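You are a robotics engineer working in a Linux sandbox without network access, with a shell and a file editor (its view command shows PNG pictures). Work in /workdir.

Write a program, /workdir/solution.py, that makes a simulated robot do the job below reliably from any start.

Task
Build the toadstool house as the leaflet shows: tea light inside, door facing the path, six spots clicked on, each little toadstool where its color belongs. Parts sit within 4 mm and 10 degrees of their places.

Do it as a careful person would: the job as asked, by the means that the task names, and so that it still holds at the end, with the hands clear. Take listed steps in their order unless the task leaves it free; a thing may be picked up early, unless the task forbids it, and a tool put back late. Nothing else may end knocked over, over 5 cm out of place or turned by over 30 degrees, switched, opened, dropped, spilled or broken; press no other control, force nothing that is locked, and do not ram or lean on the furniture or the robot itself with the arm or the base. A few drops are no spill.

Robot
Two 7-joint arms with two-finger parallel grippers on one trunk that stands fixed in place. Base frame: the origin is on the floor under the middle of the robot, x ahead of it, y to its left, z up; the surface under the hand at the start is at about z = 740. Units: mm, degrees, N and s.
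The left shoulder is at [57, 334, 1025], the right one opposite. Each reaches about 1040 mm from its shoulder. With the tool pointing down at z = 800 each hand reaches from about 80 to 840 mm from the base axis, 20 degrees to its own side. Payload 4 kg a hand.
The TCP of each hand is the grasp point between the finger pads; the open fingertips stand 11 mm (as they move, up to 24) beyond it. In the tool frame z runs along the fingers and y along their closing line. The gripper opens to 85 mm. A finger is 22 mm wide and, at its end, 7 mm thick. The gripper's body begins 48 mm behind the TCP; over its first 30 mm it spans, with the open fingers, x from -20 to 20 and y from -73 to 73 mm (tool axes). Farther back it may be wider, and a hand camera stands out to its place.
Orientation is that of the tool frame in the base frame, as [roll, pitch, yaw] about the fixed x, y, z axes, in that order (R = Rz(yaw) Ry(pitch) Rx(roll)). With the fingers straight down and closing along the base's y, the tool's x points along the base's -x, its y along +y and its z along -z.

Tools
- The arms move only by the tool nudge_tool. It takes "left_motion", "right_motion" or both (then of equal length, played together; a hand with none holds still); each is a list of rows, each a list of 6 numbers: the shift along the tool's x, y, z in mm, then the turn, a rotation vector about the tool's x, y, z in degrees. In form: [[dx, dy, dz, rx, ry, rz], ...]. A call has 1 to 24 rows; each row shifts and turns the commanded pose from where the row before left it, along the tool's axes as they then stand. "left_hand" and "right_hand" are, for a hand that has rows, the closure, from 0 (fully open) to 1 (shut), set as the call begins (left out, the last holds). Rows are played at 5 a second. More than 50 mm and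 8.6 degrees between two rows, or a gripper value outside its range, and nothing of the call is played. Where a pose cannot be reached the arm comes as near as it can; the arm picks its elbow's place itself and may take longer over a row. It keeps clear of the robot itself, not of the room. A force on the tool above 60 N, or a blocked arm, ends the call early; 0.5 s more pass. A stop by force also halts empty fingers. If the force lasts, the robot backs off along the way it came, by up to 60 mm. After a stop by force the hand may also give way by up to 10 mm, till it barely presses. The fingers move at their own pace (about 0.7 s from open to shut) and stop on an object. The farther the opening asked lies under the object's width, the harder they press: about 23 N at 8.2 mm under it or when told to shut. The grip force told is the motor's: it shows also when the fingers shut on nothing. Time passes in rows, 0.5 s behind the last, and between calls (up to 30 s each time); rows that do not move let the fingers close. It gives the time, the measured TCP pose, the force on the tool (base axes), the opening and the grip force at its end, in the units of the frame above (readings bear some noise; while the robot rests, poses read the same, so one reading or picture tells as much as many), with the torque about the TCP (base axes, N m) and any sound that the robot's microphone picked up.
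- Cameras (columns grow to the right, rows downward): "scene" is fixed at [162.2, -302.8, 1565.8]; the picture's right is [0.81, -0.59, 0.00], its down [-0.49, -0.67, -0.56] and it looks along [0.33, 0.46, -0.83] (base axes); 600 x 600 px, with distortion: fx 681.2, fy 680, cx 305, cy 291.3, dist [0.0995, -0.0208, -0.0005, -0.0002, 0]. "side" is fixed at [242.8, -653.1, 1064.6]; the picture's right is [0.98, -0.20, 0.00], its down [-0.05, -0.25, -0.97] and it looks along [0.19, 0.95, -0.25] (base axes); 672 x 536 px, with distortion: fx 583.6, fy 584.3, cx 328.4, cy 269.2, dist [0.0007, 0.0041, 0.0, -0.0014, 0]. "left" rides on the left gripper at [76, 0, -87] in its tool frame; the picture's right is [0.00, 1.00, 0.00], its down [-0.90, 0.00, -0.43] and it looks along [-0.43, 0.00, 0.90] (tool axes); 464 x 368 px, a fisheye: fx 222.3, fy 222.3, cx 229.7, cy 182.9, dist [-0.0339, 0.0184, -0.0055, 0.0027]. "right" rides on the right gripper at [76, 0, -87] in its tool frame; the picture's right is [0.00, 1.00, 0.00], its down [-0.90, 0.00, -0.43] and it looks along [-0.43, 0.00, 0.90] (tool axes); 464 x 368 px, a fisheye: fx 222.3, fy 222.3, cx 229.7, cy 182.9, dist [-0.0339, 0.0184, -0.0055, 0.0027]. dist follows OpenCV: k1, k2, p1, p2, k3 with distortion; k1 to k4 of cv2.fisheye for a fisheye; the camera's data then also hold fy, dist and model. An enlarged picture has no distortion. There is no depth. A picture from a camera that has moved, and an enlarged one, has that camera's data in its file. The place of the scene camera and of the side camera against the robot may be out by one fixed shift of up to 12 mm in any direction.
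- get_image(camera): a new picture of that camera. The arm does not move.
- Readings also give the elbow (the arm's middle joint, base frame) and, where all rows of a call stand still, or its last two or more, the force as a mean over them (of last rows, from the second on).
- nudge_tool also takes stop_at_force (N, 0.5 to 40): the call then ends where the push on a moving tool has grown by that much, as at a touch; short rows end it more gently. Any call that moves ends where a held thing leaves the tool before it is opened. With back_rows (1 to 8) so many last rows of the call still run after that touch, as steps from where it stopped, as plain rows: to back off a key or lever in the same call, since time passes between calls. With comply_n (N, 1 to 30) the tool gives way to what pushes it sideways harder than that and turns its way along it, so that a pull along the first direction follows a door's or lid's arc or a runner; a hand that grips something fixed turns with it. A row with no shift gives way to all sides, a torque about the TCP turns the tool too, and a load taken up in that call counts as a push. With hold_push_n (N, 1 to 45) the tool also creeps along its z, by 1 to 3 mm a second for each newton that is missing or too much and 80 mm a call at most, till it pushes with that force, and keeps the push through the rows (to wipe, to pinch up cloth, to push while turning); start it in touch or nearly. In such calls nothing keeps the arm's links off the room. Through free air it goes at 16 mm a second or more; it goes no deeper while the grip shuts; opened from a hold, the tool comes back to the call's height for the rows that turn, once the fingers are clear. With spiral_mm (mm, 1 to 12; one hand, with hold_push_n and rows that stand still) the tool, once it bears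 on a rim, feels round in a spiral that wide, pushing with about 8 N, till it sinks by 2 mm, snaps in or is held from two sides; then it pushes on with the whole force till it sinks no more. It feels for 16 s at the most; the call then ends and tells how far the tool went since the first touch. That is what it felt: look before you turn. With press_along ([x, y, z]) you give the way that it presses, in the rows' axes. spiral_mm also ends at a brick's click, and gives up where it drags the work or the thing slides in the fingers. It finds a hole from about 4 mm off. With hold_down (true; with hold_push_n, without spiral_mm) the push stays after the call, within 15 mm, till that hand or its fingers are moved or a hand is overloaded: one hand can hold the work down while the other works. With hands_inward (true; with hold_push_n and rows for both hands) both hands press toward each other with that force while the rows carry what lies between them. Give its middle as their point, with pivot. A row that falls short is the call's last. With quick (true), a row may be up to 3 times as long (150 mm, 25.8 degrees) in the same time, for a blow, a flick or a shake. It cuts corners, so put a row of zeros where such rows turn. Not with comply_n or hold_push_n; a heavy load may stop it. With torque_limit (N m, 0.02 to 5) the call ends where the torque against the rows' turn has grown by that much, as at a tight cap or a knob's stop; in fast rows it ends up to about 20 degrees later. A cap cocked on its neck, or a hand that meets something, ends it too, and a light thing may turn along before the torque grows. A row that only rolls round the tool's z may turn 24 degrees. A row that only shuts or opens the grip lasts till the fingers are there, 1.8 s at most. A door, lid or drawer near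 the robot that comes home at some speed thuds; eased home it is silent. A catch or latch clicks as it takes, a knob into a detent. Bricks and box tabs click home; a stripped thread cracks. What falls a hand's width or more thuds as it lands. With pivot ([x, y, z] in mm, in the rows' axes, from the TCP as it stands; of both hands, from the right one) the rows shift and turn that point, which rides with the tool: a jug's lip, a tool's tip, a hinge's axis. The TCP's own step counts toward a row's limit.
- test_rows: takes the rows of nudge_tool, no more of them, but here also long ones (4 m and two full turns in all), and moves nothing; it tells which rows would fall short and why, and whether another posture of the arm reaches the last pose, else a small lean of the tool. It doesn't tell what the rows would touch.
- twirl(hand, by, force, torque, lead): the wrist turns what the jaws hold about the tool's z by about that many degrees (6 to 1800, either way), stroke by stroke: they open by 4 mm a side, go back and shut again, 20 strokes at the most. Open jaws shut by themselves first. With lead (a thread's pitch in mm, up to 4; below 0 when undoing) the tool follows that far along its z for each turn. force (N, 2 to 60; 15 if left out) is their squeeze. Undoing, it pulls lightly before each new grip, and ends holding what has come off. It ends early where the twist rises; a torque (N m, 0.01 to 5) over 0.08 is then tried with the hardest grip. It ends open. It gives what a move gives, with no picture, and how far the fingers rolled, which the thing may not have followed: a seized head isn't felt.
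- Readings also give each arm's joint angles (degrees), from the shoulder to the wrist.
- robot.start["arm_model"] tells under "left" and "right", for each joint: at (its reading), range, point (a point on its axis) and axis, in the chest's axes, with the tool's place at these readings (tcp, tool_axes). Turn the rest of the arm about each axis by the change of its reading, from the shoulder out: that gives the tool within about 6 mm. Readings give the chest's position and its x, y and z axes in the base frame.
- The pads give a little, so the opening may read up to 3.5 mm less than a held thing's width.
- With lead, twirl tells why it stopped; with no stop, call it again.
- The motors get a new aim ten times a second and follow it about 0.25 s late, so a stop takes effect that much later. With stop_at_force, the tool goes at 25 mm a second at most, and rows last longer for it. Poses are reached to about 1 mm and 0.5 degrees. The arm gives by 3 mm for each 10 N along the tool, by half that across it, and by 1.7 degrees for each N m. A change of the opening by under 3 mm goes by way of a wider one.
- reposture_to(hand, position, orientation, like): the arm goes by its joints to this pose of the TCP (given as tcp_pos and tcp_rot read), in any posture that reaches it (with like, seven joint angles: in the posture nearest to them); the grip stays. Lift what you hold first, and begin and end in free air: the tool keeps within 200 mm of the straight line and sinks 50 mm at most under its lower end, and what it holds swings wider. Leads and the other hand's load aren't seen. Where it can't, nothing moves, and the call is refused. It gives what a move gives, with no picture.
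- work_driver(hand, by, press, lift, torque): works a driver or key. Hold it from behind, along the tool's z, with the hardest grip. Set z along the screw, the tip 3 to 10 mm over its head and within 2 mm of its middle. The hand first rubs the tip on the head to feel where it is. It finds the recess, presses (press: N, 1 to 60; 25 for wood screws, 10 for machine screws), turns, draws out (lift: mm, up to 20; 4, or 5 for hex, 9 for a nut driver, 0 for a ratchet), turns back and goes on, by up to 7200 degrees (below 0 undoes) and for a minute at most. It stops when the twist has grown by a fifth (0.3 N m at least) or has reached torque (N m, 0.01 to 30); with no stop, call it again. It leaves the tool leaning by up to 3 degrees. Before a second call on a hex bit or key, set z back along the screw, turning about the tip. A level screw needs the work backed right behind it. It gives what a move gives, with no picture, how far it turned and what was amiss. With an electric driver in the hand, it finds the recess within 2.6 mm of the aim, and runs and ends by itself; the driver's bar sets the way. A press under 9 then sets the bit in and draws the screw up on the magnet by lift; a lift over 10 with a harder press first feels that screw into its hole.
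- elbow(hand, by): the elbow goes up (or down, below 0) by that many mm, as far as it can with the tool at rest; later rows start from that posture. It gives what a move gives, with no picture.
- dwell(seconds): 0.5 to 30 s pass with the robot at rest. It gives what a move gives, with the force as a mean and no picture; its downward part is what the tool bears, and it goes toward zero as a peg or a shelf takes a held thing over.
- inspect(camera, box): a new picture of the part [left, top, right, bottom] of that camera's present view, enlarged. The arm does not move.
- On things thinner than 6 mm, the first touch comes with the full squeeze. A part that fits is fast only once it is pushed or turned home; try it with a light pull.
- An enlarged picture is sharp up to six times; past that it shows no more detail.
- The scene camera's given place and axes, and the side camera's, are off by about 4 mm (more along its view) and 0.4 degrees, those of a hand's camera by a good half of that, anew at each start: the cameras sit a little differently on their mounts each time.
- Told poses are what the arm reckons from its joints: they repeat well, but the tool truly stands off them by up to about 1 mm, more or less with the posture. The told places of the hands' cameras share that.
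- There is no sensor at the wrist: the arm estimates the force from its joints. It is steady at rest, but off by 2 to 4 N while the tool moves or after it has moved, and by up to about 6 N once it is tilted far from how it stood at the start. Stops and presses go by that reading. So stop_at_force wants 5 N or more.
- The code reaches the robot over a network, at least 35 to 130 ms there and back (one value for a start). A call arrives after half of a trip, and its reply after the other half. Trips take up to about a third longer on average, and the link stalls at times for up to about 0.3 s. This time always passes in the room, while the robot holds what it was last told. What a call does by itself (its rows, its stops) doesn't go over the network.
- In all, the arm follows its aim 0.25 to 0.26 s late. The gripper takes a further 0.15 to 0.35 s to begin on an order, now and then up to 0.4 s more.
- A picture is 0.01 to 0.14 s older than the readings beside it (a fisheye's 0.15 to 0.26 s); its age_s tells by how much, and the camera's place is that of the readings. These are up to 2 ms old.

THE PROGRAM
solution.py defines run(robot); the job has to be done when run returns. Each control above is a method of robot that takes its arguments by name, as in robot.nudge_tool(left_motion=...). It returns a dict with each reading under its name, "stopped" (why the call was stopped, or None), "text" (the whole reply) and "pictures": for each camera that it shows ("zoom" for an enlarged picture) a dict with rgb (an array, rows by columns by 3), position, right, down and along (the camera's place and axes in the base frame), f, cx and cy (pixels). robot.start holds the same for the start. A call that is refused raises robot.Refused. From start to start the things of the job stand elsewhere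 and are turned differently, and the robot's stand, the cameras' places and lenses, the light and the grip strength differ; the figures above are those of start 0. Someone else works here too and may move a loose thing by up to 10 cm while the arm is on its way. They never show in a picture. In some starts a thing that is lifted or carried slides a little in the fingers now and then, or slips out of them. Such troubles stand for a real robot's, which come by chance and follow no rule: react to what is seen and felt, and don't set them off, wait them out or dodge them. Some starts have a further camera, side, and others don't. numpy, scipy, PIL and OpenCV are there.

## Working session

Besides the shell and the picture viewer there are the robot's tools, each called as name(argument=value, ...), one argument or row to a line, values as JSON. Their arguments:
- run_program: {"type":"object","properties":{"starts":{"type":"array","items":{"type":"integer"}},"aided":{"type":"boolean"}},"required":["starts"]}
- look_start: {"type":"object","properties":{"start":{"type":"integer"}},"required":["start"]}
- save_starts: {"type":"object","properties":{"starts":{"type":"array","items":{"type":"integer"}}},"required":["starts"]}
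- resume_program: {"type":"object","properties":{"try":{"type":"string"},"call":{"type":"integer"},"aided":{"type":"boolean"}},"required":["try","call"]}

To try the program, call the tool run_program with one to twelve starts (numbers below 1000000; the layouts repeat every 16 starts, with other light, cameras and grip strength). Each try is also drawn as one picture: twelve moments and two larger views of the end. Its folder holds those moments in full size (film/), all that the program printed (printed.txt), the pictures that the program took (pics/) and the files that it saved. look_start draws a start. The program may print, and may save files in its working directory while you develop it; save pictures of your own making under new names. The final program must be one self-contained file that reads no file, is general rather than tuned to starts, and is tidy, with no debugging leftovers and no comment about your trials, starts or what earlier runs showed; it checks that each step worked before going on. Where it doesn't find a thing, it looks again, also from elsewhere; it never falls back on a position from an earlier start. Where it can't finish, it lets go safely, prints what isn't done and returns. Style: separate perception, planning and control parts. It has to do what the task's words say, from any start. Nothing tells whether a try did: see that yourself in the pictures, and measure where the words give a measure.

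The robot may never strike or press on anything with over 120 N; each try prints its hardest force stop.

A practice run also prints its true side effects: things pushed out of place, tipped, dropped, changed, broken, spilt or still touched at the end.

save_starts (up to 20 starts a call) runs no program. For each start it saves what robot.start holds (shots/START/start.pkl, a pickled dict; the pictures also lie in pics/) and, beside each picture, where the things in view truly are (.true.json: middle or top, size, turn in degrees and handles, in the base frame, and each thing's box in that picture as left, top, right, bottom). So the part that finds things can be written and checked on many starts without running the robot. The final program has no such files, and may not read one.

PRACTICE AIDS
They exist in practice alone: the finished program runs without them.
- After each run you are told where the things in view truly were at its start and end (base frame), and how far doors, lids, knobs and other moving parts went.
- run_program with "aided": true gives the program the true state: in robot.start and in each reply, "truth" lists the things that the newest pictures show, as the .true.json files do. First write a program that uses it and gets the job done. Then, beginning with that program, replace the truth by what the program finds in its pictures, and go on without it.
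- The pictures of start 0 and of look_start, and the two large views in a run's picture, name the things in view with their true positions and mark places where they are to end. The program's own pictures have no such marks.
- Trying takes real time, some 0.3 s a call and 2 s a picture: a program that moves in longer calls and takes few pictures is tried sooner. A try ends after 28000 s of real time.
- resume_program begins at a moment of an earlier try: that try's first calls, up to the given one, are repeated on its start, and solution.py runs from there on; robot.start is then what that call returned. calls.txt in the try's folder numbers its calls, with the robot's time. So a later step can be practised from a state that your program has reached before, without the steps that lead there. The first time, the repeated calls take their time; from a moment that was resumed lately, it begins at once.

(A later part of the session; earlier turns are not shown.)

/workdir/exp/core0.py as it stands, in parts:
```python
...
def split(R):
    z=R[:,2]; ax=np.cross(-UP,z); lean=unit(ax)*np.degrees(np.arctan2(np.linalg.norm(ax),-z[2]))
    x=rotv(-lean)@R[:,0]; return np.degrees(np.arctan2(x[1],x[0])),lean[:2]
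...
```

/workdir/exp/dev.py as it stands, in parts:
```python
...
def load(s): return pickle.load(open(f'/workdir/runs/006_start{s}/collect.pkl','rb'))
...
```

```bash
cd /workdir; cat src/z_dev.py build.py; grep -n "fell short\|out of reach" runs/014_start22/log.txt | head -12; head -12 runs/014_start23/printed.txt
```

```text
# ---- dev hooks ----
import pickle, time, os, traceback
np.set_printoptions(precision=2, suppress=True, linewidth=200)
_T0 = time.time(); _N = dict(calls=0, fit=0); _LOGF = open("log.txt", "w"); _FITS = []
def LOG(*a):
    print("%4.0f c%d" % (time.time() - _T0, _N["calls"]), *a, file=_LOGF, flush=True)
_NAMES = {id(k.shape): k.name for k in (BASE, RACK, *PARTS)}
def _body(b):
    return (_NAMES.get(id(b[0])) or next(w for w in range(90) if len(b[0].solids) == 8 and abs(b[0].solids[0].rings[1, 0, 1] - w / 2) < .01), b[1])
def _pack(v):
    return dict(png=cv2.imencode(".png", v.rgb)[1], f=v.f, centre=v.centre, hand=v.hand, mount=v.lens.mount, table=v.lens.table, screens=[_body(b) for b in v.screens])
_CHAIN = {}
class _Robot:
    def __init__(s, r): s.r, s.start, s.Refused = r, r.start, r.Refused
    def __getattr__(s, name):
        def call(**k):
            _N["calls"] += 1
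            r = getattr(s.r, name)(**k)
            side = "left" if "left_motion" in k else "right"
            if name == "nudge_tool":
                opt = {a: round(b, 2) if isinstance(b, float) else b for a, b in k.items() if "motion" not in a}
                extra = [a + ": " + str(r[a]).replace("the force on the tool changed by as much as was asked; the commanded pose now lies on the row's line, as far along as the tool got", "TOUCH") for a in r if a not in ("text", "pictures", "clock", "truth") and not a.startswith(("left_", "right_", "chest")) and r[a] and not isinstance(r[a], list) and not a.startswith("stopped in")]
                H = pose(Rotation.from_euler("xyz", r[side + "_tcp_rot"], degrees=True).as_matrix(), r[side + "_tcp_pos"])
                C = _CHAIN.get(side)
                for row in k[side + "_motion"] if C is not None else (): C = C @ small_motion(np.array(row))
                C = _CHAIN[side] = H if C is None or r["stopped"] else C
                extra.append("chain %s %s" % (np.round(H[:3, 3] - C[:3, 3], 1), np.round(turn_vector(H @ inverse(C)), 1)))
                LOG("  ", side[0], len(k[side + "_motion"]), opt, np.array(r[side + "_tcp_pos"]), "w", r[side + "_width"], "F", np.array(r[side + "_force"]), *extra)
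            if name == "test_rows" and "short" in r["text"]: LOG("   test", r["text"][:300])
            return r
        return call
def _wrap(cls, name, before=None, after=None):
    f = getattr(cls, name)
    def g(*a, **k):
        if before: before(*a, **k)
        r = f(*a, **k)
        if after: after(r, *a, **k)
        return r
    setattr(cls, name, g)
_fit_edges = fit_edges; _CTX = [None]
def _record(views, shape, frame, spread, axes, others, fit, **more):
    ax = pose(at=frame[:3, 3]) if axes is None else axes
    d = inverse(ax) @ fit.frame @ inverse(frame) @ ax
    _N["fit"] += 1
    LOG("   fit%d" % _N["fit"], _CTX[0], _NAMES.get(id(shape)), "sup %.2f n %d" % (fit.support, fit.samples), d[:3, 3], turn_vector(d))
    with open("fits.pkl", "ab") as f:
        pickle.dump(dict(n=_N["fit"], ctx=_CTX[0], views=[_pack(v) for v in views], kind=_NAMES.get(id(shape)), frame=frame, spread=spread, axes=axes, others=[_body(b) for b in others], fit=fit.frame, support=fit.support, **more), f)
def fit_edges(views, shape, frame, spread, axes=None, others=()):
    fit = _fit_edges(views, shape, frame, spread, axes, others)
    if _CTX[0] and _CTX[0] != "load": _record(views, shape, frame, spread, axes, others, fit)
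    return fit
_fit_held = fit_held
def fit_held(view, kind, frame, pivot):
    fit = _fit_held(view, kind, frame, pivot)
    _record([view], kind.shape, frame, None, pose(view.hand[:3, :3], apply(frame, pivot)), (), fit, pivot=pivot)
    return fit
for _n in [n for n in dir(Scout) if n.startswith("sight_")]:
    _wrap(Scout, _n, lambda *a, _n=_n, **k: _CTX.__setitem__(0, _n[6:]), lambda *a, **k: _CTX.__setitem__(0, None))
_LAST = {}
_wrap(Arm, "look", None, lambda v, *a, **k: _LAST.__setitem__("view", v))
def _located(r, scout, arm, thing, *a, **k):
    _N["fit"] += 1; old = _LAST["frame"]
    LOG("   fit%d" % _N["fit"], "locate", thing.kind.name, r, "q %.2f rest %d" % (thing.quality, thing.rest), thing.middle, thing.frame[:3, 3] - old[:3, 3], "%.1f" % gap_between(old, thing.frame)[1])
    with open("fits.pkl", "ab") as f:
        pickle.dump(dict(n=_N["fit"], ctx="locate", views=[_pack(_LAST["view"])], kind=thing.kind.name, frame=old, others=[_body(b) for b in scout.world.bodies(thing.middle, 80, thing)], fit=thing.frame, support=thing.quality), f)
_wrap(Scout, "locate", lambda s, arm, thing, *a, **k: (_LAST.__setitem__("frame", thing.frame), _CTX.__setitem__(0, None)), _located)
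_wrap(Arm, "follow", None, lambda r, arm, poses, *a, **k: max(gap_between(arm.hand, poses[-1])) > 1.2 and LOG("      err", arm.hand[:3, 3] - poses[-1][:3, 3], "%.2f" % gap_between(arm.hand, poses[-1])[1]))
_wrap(Builder, "press_home", None, lambda r, b, arm, step, goal: LOG("   PRESS", r, arm.hand[:3, 3] - goal[:3, 3], arm.sounds))
_wrap(Arm, "feel_to", None, lambda r, arm, goal, *a, **k: r and LOG("      left", arm.hand[:3, 3] - goal[:3, 3], "%.2f" % gap_between(arm.hand, goal)[1]))
_wrap(Scout, "calibrate", None, lambda r, s, arm: LOG("calibrated", arm.side, r))
def _dump_views(views, *a, **k):
    pickle.dump([_pack(v) for v in views], open("sweep%d.pkl" % _N["calls"], "wb"))
_wrap(Scout, "sweep", None, _dump_views)
_wrap(Scout, "find_parts", None, lambda r, s, *a: LOG("parts", [(t.kind.name[:6], round(float(t.quality), 2), t.rest, *map(int, t.middle[:2])) for t in s.world.things if not t.built]))
def _desc(p):
    a, b = p.taking, p.leaving
    return "%s cost %.0f (w%.0f g%.0f tilt %.0f/%.0f open %.0f/%.0f) to %s" % (p.arm.side, p.cost, p.grasp.width, p.grasp.cost, angle_between(a[:3, 2], -Z), angle_between(b[:3, 2], -Z), p.opening - p.grasp.width, p.release - p.grasp.width, "RESCUE" if p.goal is None else p.goal[:3, 3])
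_wrap(Builder, "take", lambda b, thing, p: LOG("take", thing.kind.name, _desc(p)))
_wrap(Builder, "set_down", lambda b, arm, goal=None: LOG("SETDOWN", goal is not None))
_recognise = World.recognise
def _rec(w, views, kind, xy, reach, without=None):
    t0 = time.process_time(); t = _recognise(w, views, kind, xy, reach, without); _N["fit"] += 1
    LOG("   fit%d" % _N["fit"], "examine", kind.name, xy, reach, "q %.2f rest %d" % (t.quality, t.rest), t.middle, "lean %.0f" % lean_of(t.frame), "%.0fs" % (time.process_time() - t0))
    with open("fits.pkl", "ab") as f:
        pickle.dump(dict(n=_N["fit"], ctx="examine", views=[_pack(v) for v in views], kind=kind.name, xy=xy, reach=reach, frame=t.frame, others=[_body(b) for b in w.bodies(xy, 200)], fit=t.frame, support=t.quality,
                         things=[(o.kind.name, o.frame, o.rest, o.quality, o.built) for o in w.things], clutter=w.clutter.astype(np.float16)), f)
    return t
World.recognise = _rec
_follow = Arm.follow; _DROP = dict(rng=None, step=-1, at=None)
def _follow_dropping(arm, poses, opening=None, pace=40.0):
    if DROPS and arm.load and _DROP["at"] is not None and len(poses) > 8:
        way = paced([arm.aim, *poses], pace, 8)[1:]; xy = np.array([p[:2, 3] for p in way])
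        moving = np.flatnonzero(np.linalg.norm(xy - xy[0], axis=1) > 15)
        if len(moving) > 2:
            k = moving[int(_DROP["at"] * (len(moving) - 1))]; _DROP["at"] = None; kind = arm.load.thing.kind; w = arm.width
            arm.play(way[:max(1, k - 2)]); arm.load = None; arm.play((way[max(1, k - 2):] + [way[-1]] * 3)[:4], w + 25)
            LOG("DROP", kind.name, way[k][:3, 3]); raise Lost(kind, way[k][:2, 3], "was dropped on purpose")
    return _follow(arm, poses, opening, pace)
Arm.follow = _follow_dropping
def _maybe_drop(b, step):
    _DROP["rng"] = _DROP["rng"] or np.random.default_rng(int(abs(b.mover.arms[0].lens.mount[2, 3]) * 1e6))
    _DROP["at"] = _DROP["rng"].random() ** 0.7 if _DROP["rng"].random() < DROPS * (0.6 if step.kind is SPOT else 1) else None
_wrap(Builder, "attempt", _maybe_drop)
def _reviewed(views, scout, xy, radius):
    if radius == 150:
        w = scout.world; cv2.imwrite("house.png", np.hstack([cv2.resize(v.rgb[..., ::-1], (464, 464)) for v in views]))
        LOG("REVIEW", [(t.kind.name[:5], round(float(w.refined(views, t, (1, 2), w.bodies(t.middle, 80, t)).quality), 2)) for t in w.things if t.built])
_wrap(Scout, "views_round", None, _reviewed)
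_KINDS = {k.name: k for k in (BASE, RACK, *PARTS)}
def _snapshot(b, step):
    LOG("STEP", b.steps.index(step), step.kind.name)
    pickle.dump(dict(clutter=b.world.clutter, things=[(t.kind.name, t.frame, t.rest, t.quality, t.built) for t in b.world.things], todo=len(b.undone()), done={b.steps.index(s): b.world.things.index(t) for s, t in b.done.items()},
                     arms=[(a.lens.mount, a.lens.table, a.parked, a.refused) for a in b.mover.arms]), open("state%d.pkl" % _N["calls"], "wb"))
_wrap(Builder, "build", _snapshot)
_wrap(Builder, "adopt", None, lambda r, b, step: r and LOG("ADOPTED", step.kind.name))
_setback_init = Setback.__init__
def _setback(s, *a): LOG("SETBACK", *a); _setback_init(s, *a)
Setback.__init__ = _setback
def run(robot):
    b = Builder(_Robot(robot))
    if RESUME and robot.start["clock"] > 1:
        s = pickle.load(open(RESUME, "rb")); b.world.clutter = s["clutter"]
        b.scout.surveyed, b.in_doubt = True, False
        b.world.things = [Thing(_KINDS[n], *r) for n, *r in s["things"]]
        b.done = {b.steps[k]: b.world.things[j] for k, j in s["done"].items()}
        for a, (m, t, p, r) in zip(b.mover.arms, s["arms"]): a.lens.mount, a.lens.table, a.parked, a.refused = m, t, p, r
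    try: b.work()
    except Exception:
        LOG(traceback.format_exc()); print(traceback.format_exc()[-600:])
    print("time %.0f calls %d" % (time.time() - _T0, _N["calls"]))
"""build.py [final | STATE.pkl]"""
import glob,sys,os
arg=sys.argv[1] if len(sys.argv)>1 else None
parts=[open(f).read().strip('\n') for f in sorted(glob.glob('/workdir/src/[a-y]_*.py'))]
text='\n\n\n'.join(parts)+'\n'
if arg!='final': text+='\nRESUME = %r\nDROPS = %s\n'%(arg,os.environ.get('DROPS',0))+open('/workdir/src/z_dev.py').read()
open('/workdir/solution.py','w').write(text); compile(text,'solution.py','exec'); print(len(text.splitlines()),'lines')
395:1157 c401    r 9 {'right_hand': 0.01} [359.9 -29.8 965.8] w 84.9 F [-0.3  0.8 -0.2] right hand out of reach, approached as far as the arm can: row 6 (row 6: joint 1 at its end (1 is at the shoulder); short by 39.0 mm and 0.0 degrees) chain [  1.5 -57.5   0.8] [ 0.3 -0.1 -0.2]
396:1157 c402    r 3 {'right_hand': 0.01} [360.4 -28.9 965.9] w 84.9 F [-0.6  0.5 -0.7] right hand out of reach, approached as far as the arm can: row 1 (row 1: joint 1 at its end (1 is at the shoulder); short by 29.0 mm and 0.0 degrees) chain [   3.2 -113.9    1.9] [ 0.4 -0.1 -0.2]
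397:1157 c402 SETBACK the right arm fell short
406:1180 c415    r 9 {'right_hand': 0.01} [360.3 -28.7 965.3] w 84.9 F [0.2 0.8 0. ] right hand out of reach, approached as far as the arm can: row 6 (row 6: joint 1 at its end (1 is at the shoulder); short by 37.0 mm and 0.0 degrees) chain [   5.2 -170.     3.3] [ 1.1 -0.3 -0.4]
407:1181 c416    r 3 {'right_hand': 0.01} [361.8 -27.4 966.6] w 84.9 F [ 0.   0.9 -0.3] right hand out of reach, approached as far as the arm can: row 1 (row 1: joint 1 at its end (1 is at the shoulder); short by 28.0 mm and 1.0 degrees) chain [   8.5 -224.9    5.9] [ 1.6 -0.5 -1. ]
408:1181 c416 SETBACK the right arm fell short
416:1203 c429    r 9 {'right_hand': 0.01} [359.1 -29.4 965.4] w 84.9 F [-0.2  0.9  1.5] right hand out of reach, approached as far as the arm can: row 6 (row 6: joint 1 at its end (1 is at the shoulder); short by 39.0 mm and 0.0 degrees) chain [   9.6 -281.5    7.6] [ 1.9 -0.3 -0.6]
417:1204 c430    r 3 {'right_hand': 0.01} [359.7 -28.1 965.4] w 84.9 F [0.5 1.  0.7] right hand out of reach, approached as far as the arm can: row 1 (row 1: joint 1 at its end (1 is at the shoulder); short by 28.0 mm and 0.0 degrees) chain [  11.  -337.     9.8] [ 2.4 -0.6 -0.8]
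418:1204 c430 SETBACK the right arm fell short
425:1227 c443    r 9 {'right_hand': 0.01} [360. -30. 966.] w 84.9 F [ 0.9 -0.4  0.6] right hand out of reach, approached as far as the arm can: row 6 (row 6: joint 1 at its end (1 is at the shoulder); short by 37.0 mm and 0.0 degrees) chain [  13.5 -394.8   13.7] [ 2.6 -0.6 -0.9]
426:1227 c444    r 3 {'right_hand': 0.01} [361.  -28.3 966.1] w 84.9 F [ 0.6 -0.1 -0.7] right hand out of reach, approached as far as the arm can: row 1 (row 1: joint 1 at its end (1 is at the shoulder); short by 29.0 mm and 0.0 degrees) chain [  16.5 -450.4   17.3] [ 2.8 -0.7 -1.4]
427:1227 c444 SETBACK the right arm fell short
Setback: the left arm fell short.
Setback: the left arm fell short.
Setback: the left arm fell short.
Setback: the left arm fell short.
Setback: the left arm fell short.
Setback: the left arm fell short.
Setback: the left arm fell short.
Setback: the left arm fell short.
Setback: the left arm fell short.
Setback: the left arm fell short.
Setback: the left arm fell short.
Setback: the left arm fell short.
```

```bash
cd /workdir; ls shots; ls runs/014_start23 runs/014_start23/pics; python3 - <<'E'
import pickle,glob,numpy as np
np.set_printoptions(precision=1,suppress=True,linewidth=200)
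for f in sorted(glob.glob('shots/*/start.pkl'),key=lambda s:int(s.split('/')[1])):
    s=pickle.load(open(f,'rb'))
    print(f.split('/')[1], 'L',np.array(s['left_tcp_pos']),np.array(s['left_tcp_rot']),np.array(s['left_joint angles']),'R',np.array(s['right_tcp_pos']),np.array(s['right_tcp_rot']),np.array(s['right_joint angles']))
import json
print(json.dumps(s['arm_model'])[:3000])
E
sed -n 380,395p runs/014_start22/log.txt | cut -c1-250
```

```text
0
1
10
11
12
13
14
15
2
3
4
5
6
7
8
9
runs/014_start23:
calls.txt
film
film.png
log.txt
pics
printed.txt
solution.py

runs/014_start23/pics:
000_left.json
000_left.png
000_right.json
000_right.png
000_scene.json
000_scene.png
000_side.json
000_side.png
001_left.json
001_left.png
002_right.json
002_right.png
0 L [476.3 261.3 995.1] [-180.    0. -180.] [-33.5  34.3 -69.5  92.8  32.9  76.3 139.2] R [ 512.7 -181.3 1023.5] [ 180.     0.1 -179.9] [ -9.   30.8 -45.7  78.9  21.9  79.3 143.6]
1 L [ 515.5  173.  1042. ] [-179.9    0.2 -179.8] [ -6.2  29.8 -42.7  75.4  19.9  82.  144.5] R [ 518.3 -163.3 1012. ] [ 180.    0. -180.] [ -4.2  31.6 -41.   78.   20.6  77.9 143.1]
2 L [ 442.6  123.9 1046.8] [ 180.     0.  -179.9] [  7.8  20.3 -29.2  84.3  10.   78.  142.4] R [ 475.5 -264.7 1039.5] [ 179.9    0.1 -180. ] [-35.2  32.7 -73.1  87.2  31.4  83.2 141. ]
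3 L [ 439.9  319.5 1046.8] [180.    0.1 180. ] [-50.7  29.9 -81.1  93.2  29.8  82.7 146.8] R [ 375.3  -24.2 1026.8] [-180.     0.  -179.8] [ 41.1  19.1  -4.1  86.8   1.4  74.1 134.9]
4 L [ 480.4  254.3 1044.1] [ 180.    0. -180.] [-28.2  27.2 -59.5  85.5  23.5  80.7 147.7] R [ 516.3 -170.6 1034.5] [ 180.     0.1 -180. ] [ -6.9  31.1 -45.   76.   21.7  81.5 143. ]
5 L [ 506.1  197.3 1018.2] [ 180.    0. -180.] [ -7.3  27.3 -37.5  82.   16.7  76.3 149. ] R [ 477.1 -261.5 1000.9] [180.   0. 180.] [-34.3  35.4 -72.2  91.9  34.3  78.1 137.9]
6 L [ 462.   287.2 1029.6] [-180.     0.1 -180. ] [-40.5  31.  -73.7  91.5  30.2  80.3 143.8] R [ 513.9 -176.6  980.5] [-179.9   -0.1  179.9] [ -8.5  33.3 -45.2  83.6  24.   73.2 141. ]
7 L [550.5 365.8 980.7] [-180.     0.1  180. ] [  22.6   32.    44.6   83.3  -22.8   73.9 -156.2] R [ 448.6 -100.7 1044.3] [-180.    0. -180.] [  9.1  23.3 -32.2  81.3  12.4  78.9 138.4]
8 L [ 442.6  125.9 1076.9] [ 180.     0.1 -180. ] [  2.2  20.9 -38.   79.7  12.8  83.6 140.2] R [ 488.8 -237.6  982. ] [180.    0.1 179.9] [-23.7  31.5 -56.4  91.4  27.3  71.9 142.5]
9 L [490.2 234.5 990.9] [ 179.9   -0.1 -179.9] [-18.2  27.9 -46.6  89.9  21.   71.5 148. ] R [ 439.8 -135.4 1069.9] [179.9   0.1 179.9] [ -1.2  20.6 -40.9  82.1  13.4  82.1 140.2]
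10 L [ 483.2  248.5 1049.5] [-180.    0.  180.] [ -6.5  19.  -24.3  84.7   7.9  77.9 161.8] R [ 502.9 -206.7 1031.9] [-180.    0. -180.] [-17.5  31.1 -55.2  81.   25.4  81.  142.3]
11 L [ 501.2  210.2 1044.3] [ 180.    0. -180.] [-14.   27.5 -46.8  79.8  20.   81.2 147.4] R [ 520.1 -157.7 1022.6] [ 179.9    0.1 -179.9] [ -3.2  31.5 -40.7  75.9  20.3  79.7 143.3]
12 L [507.6 327.8 995.1] [180.    0.  179.9] [  33.4   26.4   50.2   90.7  -20.9   72.8 -159.9] R [ 508.2 -191.9  980.2] [-180.     0.1 -179.9] [-11.8  32.4 -47.   85.8  24.3  72.3 141.9]
13 L [ 483.7  247.8 1075. ] [180.   0. 180.] [ -3.9  18.  -20.9  80.8   6.4  82.3 163.2] R [ 416.  -195.9 1074.4] [179.9   0.1 179.9] [-18.5  15.4 -50.7  89.3  12.   80.9 146.9]
14 L [532.  332.  982.4] [180.   0. 180.] [-36.1  39.7 -64.4  84.6  36.   78.2 149.7] R [ 528.3 -126.2 1017.6] [ 179.9    0.  -179.9] [  1.9  34.1 -39.2  72.3  20.9  80.6 140.6]
15 L [ 487.8  239.7 1007.1] [ 180.    0. -180.] [-30.4  38.4 -74.4  88.4  37.2  81.6 133.7] R [ 505.5 -199.9 1015.5] [179.9   0.1 180. ] [-14.7  31.  -51.   82.4  24.2  77.9 142.7]
{"left": {"at": [-30.42, 38.39, -74.37, 88.43, 37.22, 81.59, 133.75], "range": [[-175.0, 175.0], [-126.0, 126.0], [-175.0, 175.0], [2.0, 145.0], [-175.0, 175.0], [-117.0, 117.0], [-175.0, 175.0]], "point": [[60.0, 330.0, -128.4], [57.3, 334.6, 0.0], [166.7, 406.3, 164.9], [276.1, 468.5, 333.6], [415.4, 315.6, 307.1], [487.8, 239.8, 291.6], [487.7, 239.7, 124.2]], "axis": [[0.0, 0.0, -1.0], [-0.5063, 0.8624, 0.0], [0.5355, 0.3144, 0.7838], [0.5145, 0.6145, -0.598], [0.6841, -0.7146, -0.1457], [0.7224, 0.6915, 0.0005], [0.0007, 0.0, -1.0]], "slides": [false, false, false, false, false, false, false], "tcp": [487.8, 239.7, -17.9], "tool_axes": [[-1.0, 0.0, -0.0007], [0.0, 1.0, 0.0], [0.0007, 0.0, -1.0]]},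 "right": {"at": [-14.72, 31.02, -51.03, 82.38, 24.17, 77.93, 142.69], "range": [[-175.0, 175.0], [-126.0, 126.0], [-175.0, 175.0], [2.0, 145.0], [-175.0, 175.0], [-117.0, 117.0], [-175.0, 175.0]], "point": [[60.0, -330.0, -128.4], [58.6, -335.2, 0.0], [161.9, -368.9, 180.3], [263.6, -391.5, 363.1], [422.8, -263.1, 322.4], [505.2, -200.2, 300.4], [505.3, -199.9, 133.0]], "axis": [[0.0, 0.0, 1.0], [0.2541, 0.9672, 0.0], [-0.4984, 0.1309, -0.857], [-0.4847, 0.7775, 0.4007], [-0.7785, -0.5923, 0.2077], [-0.6054, 0.7959, 0.0002], [-0.0011, -0.001, 1.0]], "slides": [false, false, false, false, false, false, false], "tcp": [505.4, -199.8, -9.1], "tool_axes": [[-1.0, 0.0008, -0.0011], [0.0008, 1.0, 0.001], [0.0011, 0.001, -1.0]]}}
1123 c383    l 8 {'stop_at_force': 8.0} [471.4  72.7 775.3] w 41.1 F [0.  1.4 2.2] chain [ 0.4 -0.9 -0.4] [-0.4 -0.1  0.3]
1125 c384    l 4 {'left_hand': 1.0} [471.4  72.8 775.6] w 24.0 F [-0.4  0.4  2.4] chain [ 0.4 -0.8 -0.1] [-0.4 -0.1 -0.2]
1128 c385    l 9 {'stop_at_force': 15} [471.9  72.8 810.9] w 24.0 F [0.3 1.1 2.3] chain [ 0.8 -0.7  0.2] [-0.4 -0.1 -0.2]
1130 c386    l 6 {} [521.4  82.8 829.9] w 24.0 F [-0.6 -0.6  1.9] chain [ 0.3 -0.5 -0.5] [-0.1  0.1  0. ]
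1131 c387    l 4 {'left_hand': 0.43} [588.5  95.6 831.1] w 48.9 F [-0.9  0.6  1.2] chain [ 1.2 -0.8  0.8] [-0.2  0.1  0.1]
1131 c387 DROP purple toadstool [571.22  92.71 830.27]
1131 c387 SETBACK the purple toadstool was dropped on purpose
1135 c388    l 19 {} [ 330.   534.2 1050.8] w 48.9 F [ 0.7 -0.5  2.5] chain [-0.5 -0.5 -0.8] [-0.2 -0.3 -0. ]
1138 c389    r 12 {'right_hand': 0.01} [ 359.7 -272.8  965. ] w 84.9 F [0.2 0.5 1.3] chain [ 0.6 -0.1 -0.2] [-0.1 -0.2 -0.1]
1141 c391    r 10 {'right_hand': 0.01} [ 550.  -273.3  965.2] w 84.9 F [ 0.4  1.9 -0.4] chain [ 1.1 -0.8  0.2] [-0.1 -0.3 -0.1]
1141 c391       err [ 1.1  -0.79  0.17] 0.25
1144 c393    r 9 {'right_hand': 0.01} [ 701.2 -276.9  959.5] w 84.9 F [-0.3  2.5 -0.8] chain [ 0.4 -1.2  0.2] [ 0.2 -0.2 -0. ]
1147 c395    r 9 {'right_hand': 0.01} [ 702.4 -134.   959.8] w 84.9 F [0.6 0.7 0.3] chain [ 0.3 -0.8  0.5] [ 0.1 -0.2 -0.3]
1150 c397    r 9 {'right_hand': 0.01} [ 548.3 -122.9  965.4] w 84.9 F [ 1.5  1.6 -0.3] chain [-0.2 -0.7  0.5] [ 0.2 -0.2 -0. ]
1153 c399    r 10 {'right_hand': 0.01} [ 359.  -122.8  965.4] w 84.9 F [ 1.1  1.4 -0.7] chain [ 0.4 -0.4 -0. ] [ 0.2 -0.3 -0.1]
1157 c401    r 9 {'right_hand': 0.01} [359.9 -29.8 965.8] w 84.9 F [-0.3  0.8 -0.2] right hand out of reach, approached as far as the arm can: row 6 (row 6: joint 1 at its end (1 is at the shoulder); short by 39.0 mm and 0.0 degrees) chain [  1.5 -57
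```

save_starts(
  starts=[22,23,39,55,71,100,101,102,103,104,105,106,107,108,109,110,111,112,113,114],
)

```text
shots/22: start.pkl, pics/000_scene.true.json, pics/000_right.true.json, pics/000_left.true.json, pics/000_side.true.json
shots/23: start.pkl, pics/000_scene.true.json, pics/000_right.true.json, pics/000_left.true.json, pics/000_side.true.json
shots/39: start.pkl, pics/000_scene.true.json, pics/000_right.true.json, pics/000_left.true.json, pics/000_side.true.json
shots/55: start.pkl, pics/000_scene.true.json, pics/000_right.true.json, pics/000_left.true.json, pics/000_side.true.json
shots/71: start.pkl, pics/000_scene.true.json, pics/000_right.true.json, pics/000_left.true.json, pics/000_side.true.json
shots/100: start.pkl, pics/000_scene.true.json, pics/000_right.true.json, pics/000_left.true.json, pics/000_side.true.json
shots/101: start.pkl, pics/000_scene.true.json, pics/000_right.true.json, pics/000_left.true.json, pics/000_side.true.json
shots/102: start.pkl, pics/000_scene.true.json, pics/000_right.true.json, pics/000_left.true.json, pics/000_side.true.json
shots/103: start.pkl, pics/000_scene.true.json, pics/000_right.true.json, pics/000_left.true.json, pics/000_side.true.json
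shots/104: start.pkl, pics/000_scene.true.json, pics/000_right.true.json, pics/000_left.true.json, pics/000_side.true.json
shots/105: start.pkl, pics/000_scene.true.json, pics/000_right.true.json, pics/000_left.true.json, pics/000_side.true.json
shots/106: start.pkl, pics/000_scene.true.json, pics/000_right.true.json, pics/000_left.true.json, pics/000_side.true.json
shots/107: start.pkl, pics/000_scene.true.json, pics/000_right.true.json, pics/000_left.true.json, pics/000_side.true.json
shots/108: start.pkl, pics/000_scene.true.json, pics/000_right.true.json, pics/000_left.true.json, pics/000_side.true.json
shots/109: start.pkl, pics/000_scene.true.json, pics/000_right.true.json, pics/000_left.true.json, pics/000_side.true.json
shots/110: start.pkl, pics/000_scene.true.json, pics/000_right.true.json, pics/000_left.true.json, pics/000_side.true.json
shots/111: start.pkl, pics/000_scene.true.json, pics/000_right.true.json, pics/000_left.true.json, pics/000_side.true.json
shots/112: start.pkl, pics/000_scene.true.json, pics/000_right.true.json, pics/000_left.true.json, pics/000_side.true.json
shots/113: start.pkl, pics/000_scene.true.json, pics/000_right.true.json, pics/000_left.true.json, pics/000_side.true.json
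shots/114: start.pkl, pics/000_scene.true.json, pics/000_right.true.json, pics/000_left.true.json, pics/000_side.true.json
```

```bash
cd /workdir; python3 - <<'E'
import pickle,glob,numpy as np
np.set_printoptions(precision=0,suppress=True,linewidth=200)
for f in sorted(glob.glob('shots/*/start.pkl'),key=lambda s:int(s.split('/')[1])):
    n=int(f.split('/')[1])
    if n<16: continue
    s=pickle.load(open(f,'rb'))
    print(n,n%16, 'L',np.array(s['left_tcp_pos']),np.array(s['left_joint angles']),'R',np.array(s['right_tcp_pos']),np.array(s['right_joint angles']))
E
head -5 runs/012_start7/log.txt | cut -c1-250; head -5 runs/012_start12/log.txt | cut -c1-250; grep -c "out of reach" runs/01[1-4]_*/log.txt
```

```text
22 6 L [490. 235. 996.] [-15.  26. -41.  90.  18.  71. 151.] R [ 447. -106. 1082.] [ 12.  21. -26.  76.   9.  85. 142.]
23 7 L [ 413.  353. 1080.] [119. -46.  68.  95.  43. 101. 132.] R [ 375.  -34. 1060.] [ 38.  17.  -6.  83.   2.  79. 135.]
39 7 L [ 483.  400. 1001.] [  17.   21.   37.   93.  -13.   70. -157.] R [ 374.  -44. 1051.] [ 36.  17.  -9.  86.   2.  78. 135.]
55 7 L [ 535.  434. 1057.] [   9.   26.   35.   74.  -15.   84. -155.] R [ 529. -125.  991.] [  5.  34. -33.  76.  18.  76. 142.]
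71 7 L [ 465.  348. 1082.] [-51.  38. -89.  84.  38.  95. 145.] R [ 529. -121. 1022.] [  3.  34. -39.  71.  21.  82. 140.]
100 4 L [ 493.  228. 1000.] [-20.  30. -52.  88.  24.  74. 145.] R [ 499. -216.  994.] [-20.  33. -56.  87.  28.  75. 141.]
101 5 L [509. 187. 995.] [ -9.  31. -43.  84.  21.  74. 144.] R [ 430. -164. 1070.] [ -8.  18. -44.  86.  13.  81. 143.]
102 6 L [ 502.  208. 1051.] [ -7.  25. -35.  79.  14.  81. 153.] R [ 424. -178. 1075.] [-13.  17. -48.  87.  13.  82. 144.]
103 7 L [ 453.  299. 1087.] [-44.  28. -78.  85.  28.  89. 148.] R [ 374.  -35. 1059.] [ 39.  17.  -6.  84.   2.  79. 135.]
104 8 L [ 512.  181. 1023.] [ -5.  29. -39.  79.  18.  78. 147.] R [ 485. -246. 1044.] [-28.  29. -63.  84.  26.  82. 144.]
105 9 L [ 504.  202. 1039.] [ -6.  26. -35.  80.  15.  79. 151.] R [ 495. -225. 1044.] [-25.  33. -66.  82.  30.  84. 139.]
106 10 L [ 483.  248. 1042.] [-27.  28. -59.  85.  24.  81. 147.] R [ 514. -177. 1040.] [ -8.  30. -46.  76.  21.  82. 144.]
107 11 L [533. 291. 993.] [-32.  42. -68.  83.  38.  82. 143.] R [ 528. -131.  992.] [  4.  33. -32.  76.  18.  75. 143.]
108 12 L [ 529.  325. 1045.] [  37.   30.   61.   80.  -26.   85. -157.] R [ 433. -154. 1081.] [ -5.  18. -42.  83.  12.  83. 143.]
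109 13 L [ 425.  176. 1061.] [  2.  14. -26.  89.   6.  78. 151.] R [ 488. -240. 1053.] [-26.  29. -61.  82.  25.  83. 145.]
110 14 L [ 500.  342. 1029.] [-38.  30. -59.  85.  26.  80. 158.] R [ 530. -119. 1025.] [  8.  32. -30.  71.  16.  81. 144.]
111 15 L [ 496.  223. 1001.] [-27.  39. -72.  87.  38.  81. 132.] R [ 426. -173. 1076.] [-11.  17. -46.  86.  12.  82. 144.]
112 0 L [ 496.  221. 1005.] [-14.  27. -43.  87.  19.  74. 149.] R [ 437. -142. 1051.] [  1.  20. -36.  86.  11.  78. 142.]
113 1 L [ 510.  185. 1039.] [ -7.  28. -41.  78.  18.  81. 147.] R [ 558. -286.  978.] [-28.  44. -65.  79.  39.  81. 144.]
114 2 L [ 498.  216. 1005.] [-24.  37. -67.  86.  34.  80. 135.] R [ 483. -249. 1076.] [-30.  30. -69.  80.  28.  88. 143.]
   9 c3    l 24 {} [ 344.3  523.1 1044.9] w 85.1 F [ 0.3 -1.2  0.2] chain [0. 0. 0.] [ 0. -0. -0.]
  12 c4    l 4 {} [ 329.9  534.1 1049.7] w 85.1 F [-1.3 -1.  -0.5] chain [ 0.3 -0.3  0.2] [0.1 0.  0.3]
  17 c5    r 24 {'right_hand': 0.01} [ 365.8 -259.   971.2] w 85.1 F [0.4 0.1 0.7] chain [0. 0. 0.] [ 0.  0. -0.]
  19 c6    r 4 {'right_hand': 0.01} [ 359.9 -269.9  965.8] w 85.1 F [-0.5 -0.1  0. ] chain [ 0.1  0.4 -0.1] [-0.3 -0.4  0.3]
  24 c8    r 10 {'right_hand': 0.01} [ 549.7 -270.6  965.6] w 85.1 F [ 0.6 -0.9  0.4] chain [-0.1  0.9  0.4] [-0.3 -0.1  0.4]
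runs/011_start1/log.txt:0
runs/011_start2/log.txt:0
runs/011_start3/log.txt:0
runs/012_start10/log.txt:0
runs/012_start11/log.txt:0
runs/012_start4/log.txt:0
runs/012_start5/log.txt:0
runs/012_start6/log.txt:0
runs/012_start7/log.txt:0
runs/012_start8/log.txt:0
runs/012_start9/log.txt:0
runs/013_start1/log.txt:0
runs/013_start11/log.txt:0
runs/013_start13/log.txt:0
runs/013_start14/log.txt:0
runs/013_start2/log.txt:0
runs/013_start3/log.txt:0
runs/013_start8/log.txt:0
runs/013_start9/log.txt:0
runs/014_start16/log.txt:0
runs/014_start21/log.txt:0
runs/014_start22/log.txt:118
runs/014_start23/log.txt:31
runs/014_start26/log.txt:0
runs/014_start31/log.txt:0head: cannot open 'runs/012_start12/log.txt' for reading: No such file or directory
```

```bash
cd /workdir; grep -h "left the tool" runs/01[2-4]_*/log.txt | cut -c1-260 | head -20; echo; grep -n -B14 -A12 "slipped out" runs/014_start16/log.txt | cut -c1-220 | tail -60
```

```text
 605 c165    l 15 {} [472.1  -1.4 860.1] w 0.0 F [0.9 1.8 0.4] stopped: stopped in row 8 (left hand): the held thing left the tool; the commanded pose is now the measured one chain [0. 0. 0.] [ 0. -0. -0.]
1521 c529    l 24 {} [615.5  68.4 841.9] w 0.0 F [ 1.2  2.  -1.9] stopped: stopped in row 19 (left hand): the held thing left the tool; the commanded pose is now the measured one chain [0. 0. 0.] [ 0. -0. -0.]
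1370 c307    l 24 {} [569.4 176.3 894.5] w 0.0 F [ 1.4 -3.2  1.6] stopped: stopped in row 24 (left hand): the held thing left the tool; the commanded pose is now the measured one heard: thud chain [0. 0. 0.] [ 0.  0. -0.]
1536 c351    r 23 {} [674.    5.7 855.3] w 0.0 F [1.  0.8 0.8] stopped: stopped in row 13 (right hand): the held thing left the tool; the commanded pose is now the measured one chain [0. 0. 0.] [-0. -0. -0.]
2332 c574    l 24 {} [487.5 -62.  851.9] w 0.0 F [ 2.5  0.  -2.5] stopped: stopped in row 10 (left hand): the held thing left the tool; the commanded pose is now the measured one chain [0. 0. 0.] [-0. -0. -0.]
 944 c210    l 24 {} [434.7 -59.3 831.9] w 0.0 F [-1.2  1.3 -1. ] stopped: stopped in row 2 (left hand): the held thing left the tool; the commanded pose is now the measured one chain [0. 0. 0.] [-0.  0. -0.]
 775 c177    l 8 {'stop_at_force': 15} [528.4 360.9 838.7] w 0.0 F [0.5 0.1 0.2] stopped: stopped in row 8 (left hand): the held thing left the tool; the commanded pose is now the measured one chain [0. 0. 0.] [ 0.  0. -0.]
 954 c201    l 8 {'stop_at_force': 15} [630.8 446.9 839.3] w 0.0 F [ 1.3  2.1 -0.1] stopped: stopped in row 8 (left hand): the held thing left the tool; the commanded pose is now the measured one chain [0. 0. 0.] [-0.  0.  0.]
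 566 c141    l 23 {} [501.4 144.2 814.1] w 0.0 F [-6.5  0.9 -1.6] stopped: stopped in row 23 (left hand): the held thing left the tool; the commanded pose is now the measured one chain [0. 0. 0.] [0. 0. 0.]
2291 c833    l 24 {} [461.8 142.4 921.8] w 0.0 F [-2.4  5.1  1. ] stopped: stopped in row 18 (left hand): the held thing left the tool; the commanded pose is now the measured one heard: thud, thud chain [0. 0. 0.] [-0.  0. -0.]
1224 c411    l 15 {} [555.5 271.2 875.8] w 0.0 F [ 1.5  0.6 -0.9] stopped: stopped in row 8 (left hand): the held thing left the tool; the commanded pose is now the measured one chain [0. 0. 0.] [-0.  0.  0.]
1688 c602    l 20 {} [524.2 206.8 810.3] w 0.0 F [ 1.4  1.  -1.5] stopped: stopped in row 1 (left hand): the held thing left the tool; the commanded pose is now the measured one chain [0. 0. 0.] [0. 0. 0.]
1688 c602 SETBACK the left arm stopped in row 1 (left hand): the held thing left the tool; the commanded pose is now the measured one

80- 513 c126    l 18 {'left_hand': 0.01} [443.3 182.7 849.9] w 84.5 F [-3.6  2.5 -1.9] chain [-2.   0.4 -1. ] [ 0.3 -0.  -0.3]
81- 517 c128    l 16 {'left_hand': 0.01} [486.1 171.3 850.8] w 84.5 F [-2.2  0.8  0.3] chain [-1.7  1.2 -0.3] [ 0.1 -0.1 -0.4]
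82- 522 c130    l 17 {'left_hand': 0.01} [501.3 214.5 850.4] w 84.5 F [-3.1  1.9 -0.4] chain [-1.3  0.8 -0.4] [ 0.1  0.1 -0.5]
83- 527 c132    l 16 {'left_hand': 0.01} [459.5 230.4 850.4] w 84.5 F [-2.8  2.  -0.6] chain [-1.8  0.8 -0.2] [-0.   0.2 -0.4]
84- 539 c133    fit2 examine tea light [471.59 199.89] 20 q 0.80 rest 1 [471.59 200.09 771.72] lean 90 11s
85- 539 c133    fit3 locate tea light True q 0.80 rest 1 [471.59 200.09 771.72] [-0.02  0.18  0.39] 0.1
86- 547 c134 take tea light left cost 92 (w38 g22 tilt 45/45 open 16/6) to [509.99 149.49 752.5 ]
87- 552 c135    l 24 {'left_hand': 0.37} [463.7 213.  842.1] w 53.5 F [-3.3  0.9  0. ] chain [-2.1  0.3  0.4] [ 0.2 -0.2 -0.4]
88- 553 c136    l 4 {'left_hand': 0.37} [464.  212.3 840.7] w 53.5 F [-2.9  0.3  0.8] chain [-2.1  0.8 -0.3] [ 0.2  0.  -0.5]
89- 554 c137    l 3 {'left_hand': 0.37} [464.4 212.6 815.3] w 53.5 F [-3.   1.5 -1.1] chain [-1.8  1.2 -0.7] [ 0.2  0.  -0.4]
90- 556 c138    l 8 {'stop_at_force': 8.0} [464.4 212.4 781.3] w 53.5 F [-3.6  0.6 -0.1] chain [-1.9  1.1  0.2] [ 0.2 -0.  -0.4]
91- 558 c139    l 4 {'left_hand': 1.0} [464.3 212.5 781.5] w 37.9 F [-3.5  0.9  0. ] chain [-2.   1.2  0.4] [ 0.2 -0.  -0.4]
92- 560 c140    l 8 {'stop_at_force': 15} [463.9 212.6 815.5] w 37.9 F [-3.   1.1  0. ] chain [-2.3  1.2 -0.6] [ 0.2 -0.  -0.4]
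93- 566 c141    l 23 {} [501.4 144.2 814.1] w 0.0 F [-6.5  0.9 -1.6] stopped: stopped in row 23 (left hand): the held thing left the tool; the commanded pose is now the measured one chain [0. 0. 0.] [0. 0. 0.]
94: 566 c141 SETBACK the tea light slipped out of the fingers
95- 572 c142    l 24 {} [ 328.8  534.2 1049.5] w 0.0 F [-4.1  0.4 -1.3] chain [-1.2 -0.2 -0.5] [-0.1  0.1  0. ]
96- 572 c142       err [-1.2 -0.2 -0.5] 0.14
97- 575 c143    r 12 {'right_hand': 0.01} [ 354.6 -269.4  966.9] w 85.2 F [ 2.6 -2.1  1.2] chain [-1.1  0.3 -0.1] [-0.3  0.1  0.3]
98- 575 c143       err [-1.58  0.72  0.16] 0.37
99- 578 c145    r 10 {'right_hand': 0.01} [ 545.3 -269.4  966.6] w 85.2 F [ 1.6 -2.2  2.4] chain [-0.8  0.8 -0.3] [-0.1 -0.   0.3]
100- 582 c147    r 9 {'right_hand': 0.01} [ 697.3 -273.7  960.7] w 85.2 F [ 3.2 -2.5  3.3] chain [-0.9  0.6 -0.5] [-0.4 -0.   0.3]
101- 585 c149    r 9 {'right_hand': 0.01} [ 698.5 -131.2  961.1] w 85.2 F [ 2.  -1.4  3.1] chain [-1.9  0.9 -0.9] [-0.1 -0.2  0.2]
102- 589 c151    r 9 {'right_hand': 0.01} [ 545.2 -119.8  967.3] w 85.2 F [ 2.4 -1.7  3.7] chain [-2.1  0.6 -0.5] [-0.2 -0.1  0.1]
103- 593 c153    r 10 {'right_hand': 0.01} [ 355.7 -120.3  967.3] w 85.2 F [-0.4 -0.2  1. ] chain [-1.8 -0.4 -0.5] [-0.2 -0.1  0.1]
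104- 597 c155    r 9 {'right_hand': 0.01} [355.2  30.1 967.3] w 85.2 F [ 1.3 -1.6  1.6] chain [-2.8 -0.  -1. ] [-0.3 -0.1  0. ]
105- 600 c157    r 10 {'right_hand': 0.01} [545.6  30.1 967.3] w 85.2 F [ 1.8 -2.   1.3] chain [-2.7  0.4 -0.7] [-0.3  0.   0. ]
106- 604 c159    r 9 {'right_hand': 0.01} [702.   12.1 961.2] w 85.2 F [ 2.  -1.5  2.9] chain [-2.5  0.5 -1. ] [-0.3 -0.1  0.2]
--
709-2264 c822    r 6 {} [531.5  39.7 854.3] w 33.6 F [ 0.7 -1.4 -0.4] chain [ 0.  -0.2 -0.5] [ 0.  -0.   0.1]
710-2265 c823    fit106 seated yellow toadstool sup 0.88 n 203 [ 0.07 -0.2   0.35] [-1.   -0.14 -0.04]
711-2265 c823 STEP 15 orange toadstool
712-2271 c824    r 21 {} [ 330.5 -535.3 1048.8] w 33.6 F [ 0.4 -0.3  1.8] chain [ 1.  -1.2 -1.4] [0.3 0.1 0.1]
713-2271 c824       err [ 0.5 -0.9 -1.2] 0.33
714-2276 c826    l 21 {'left_hand': 0.45} [353.1 -66.  840.2] w 47.2 F [-4.1  1.3  0.1] chain [1.2 0.9 1.2] [ 0.1 -0.4  0.3]
715-2277 c827    fit107 locate orange toadstool True q 0.89 rest 0 [352.71 -65.78 763.37] [0.13 0.9  0.12] 0.2
716-2278 c828 take orange toadstool left cost 7 (w31 g0 tilt 0/0 open 16/6) to [511.26 240.84 752.5 ]
717-2279 c829    l 3 {'left_hand': 0.45} [353.9 -65.  815.3] w 47.2 F [-3.8  0.7  0. ] chain [2.  1.2 1.2] [ 0.1 -0.5  0.2]
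718-2279 c829       err [1.19 0.78 0.09] 0.32
719-2282 c830    l 9 {'stop_at_force': 8.0} [353.6 -65.9 780.5] w 47.2 F [-4.1  2.4  1. ] chain [2.2 0.5 1.4] [ 0.1 -0.5  0.1]
720-2284 c831    l 4 {'left_hand': 1.0} [353.7 -65.5 780.5] w 30.4 F [-3.6  1.1 -0.1] chain [2.3 0.9 1.4] [ 0.  -0.2  0.1]
721-2286 c832    l 8 {'stop_at_force': 15} [353.6 -66.  815.6] w 30.4 F [-4.5  1.1 -0.6] chain [2.  0.4 1.5] [ 0.  -0.2  0.1]
722-2291 c833    l 24 {} [461.8 142.4 921.8] w 0.0 F [-2.4  5.1  1. ] stopped: stopped in row 18 (left hand): the held thing left the tool; the commanded pose is now the measured one heard: thud, thud chain [0. 0. 0.] [-
723:2291 c833 SETBACK the orange toadstool slipped out of the fingers
724-2295 c834    l 16 {} [ 331.7  534.2 1049.2] w 0.0 F [-3.4  0.3 -0.2] heard: thud chain [ 1.7 -0.2 -0.8] [-0.1  0.2 -0.5]
725-2295 c834       err [ 1.7 -0.2 -0.8] 0.55
726-2299 c835    r 12 {'right_hand': 0.01} [ 356.  -270.   966.7] w 85.2 F [ 1.9 -1.3  2.8] chain [ 0.1 -0.3 -0.2] [0.3 0.3 0.2]
727-2303 c837    r 10 {'right_hand': 0.01} [ 546.5 -269.9  966.4] w 85.2 F [ 1.  -1.1  2.7] chain [ 0.5  0.2 -0.9] [0.1 0.1 0.1]
728-2307 c839    r 9 {'right_hand': 0.01} [ 697.4 -273.7  960.5] w 85.2 F [ 2.6 -3.4  2. ] chain [-0.4  0.3 -1.4] [0.3 0.2 0.2]
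729-2311 c841    r 9 {'right_hand': 0.01} [ 699.1 -130.8  960.9] w 85.2 F [ 2.2 -1.7  1.9] chain [-0.7  1.  -0.8] [0.3 0.4 0. ]
730-2315 c843    r 9 {'right_hand': 0.01} [ 545.8 -119.9  966.8] w 85.2 F [ 2.7 -1.9  2.7] chain [-0.7  0.4 -0. ] [0.4 0.1 0.3]
731-2319 c845    r 10 {'right_hand': 0.01} [ 355.8 -120.5  966.5] w 85.2 F [ 1.5 -1.3  3.6] chain [-0.8 -0.6  0.2] [0.4 0.1 0.4]
732-2323 c847    r 9 {'right_hand': 0.01} [355.9  29.6 966.7] w 85.2 F [ 0.6 -2.7  2.9] chain [-1.3 -0.6  1.1] [0.3 0.  0.4]
733-2327 c849    r 10 {'right_hand': 0.01} [546.2  29.6 966.3] w 85.2 F [ 1.4 -1.8  3.7] chain [-1.1  0.2  0.3] [0.4 0.1 0.5]
734-2330 c851    r 9 {'right_hand': 0.01} [701.8  11.6 961. ] w 85.2 F [ 2.2 -2.1  3.6] chain [-1.5  0.8  0. ] [0.5 0.3 0.2]
735-2337 c853    r 22 {} [ 329.1 -534.4 1050.9] w 85.2 F [ 1.5 -2.5  1.8] chain [ 0.8 -1.3 -1.5] [0.4 0.4 0.2]
```

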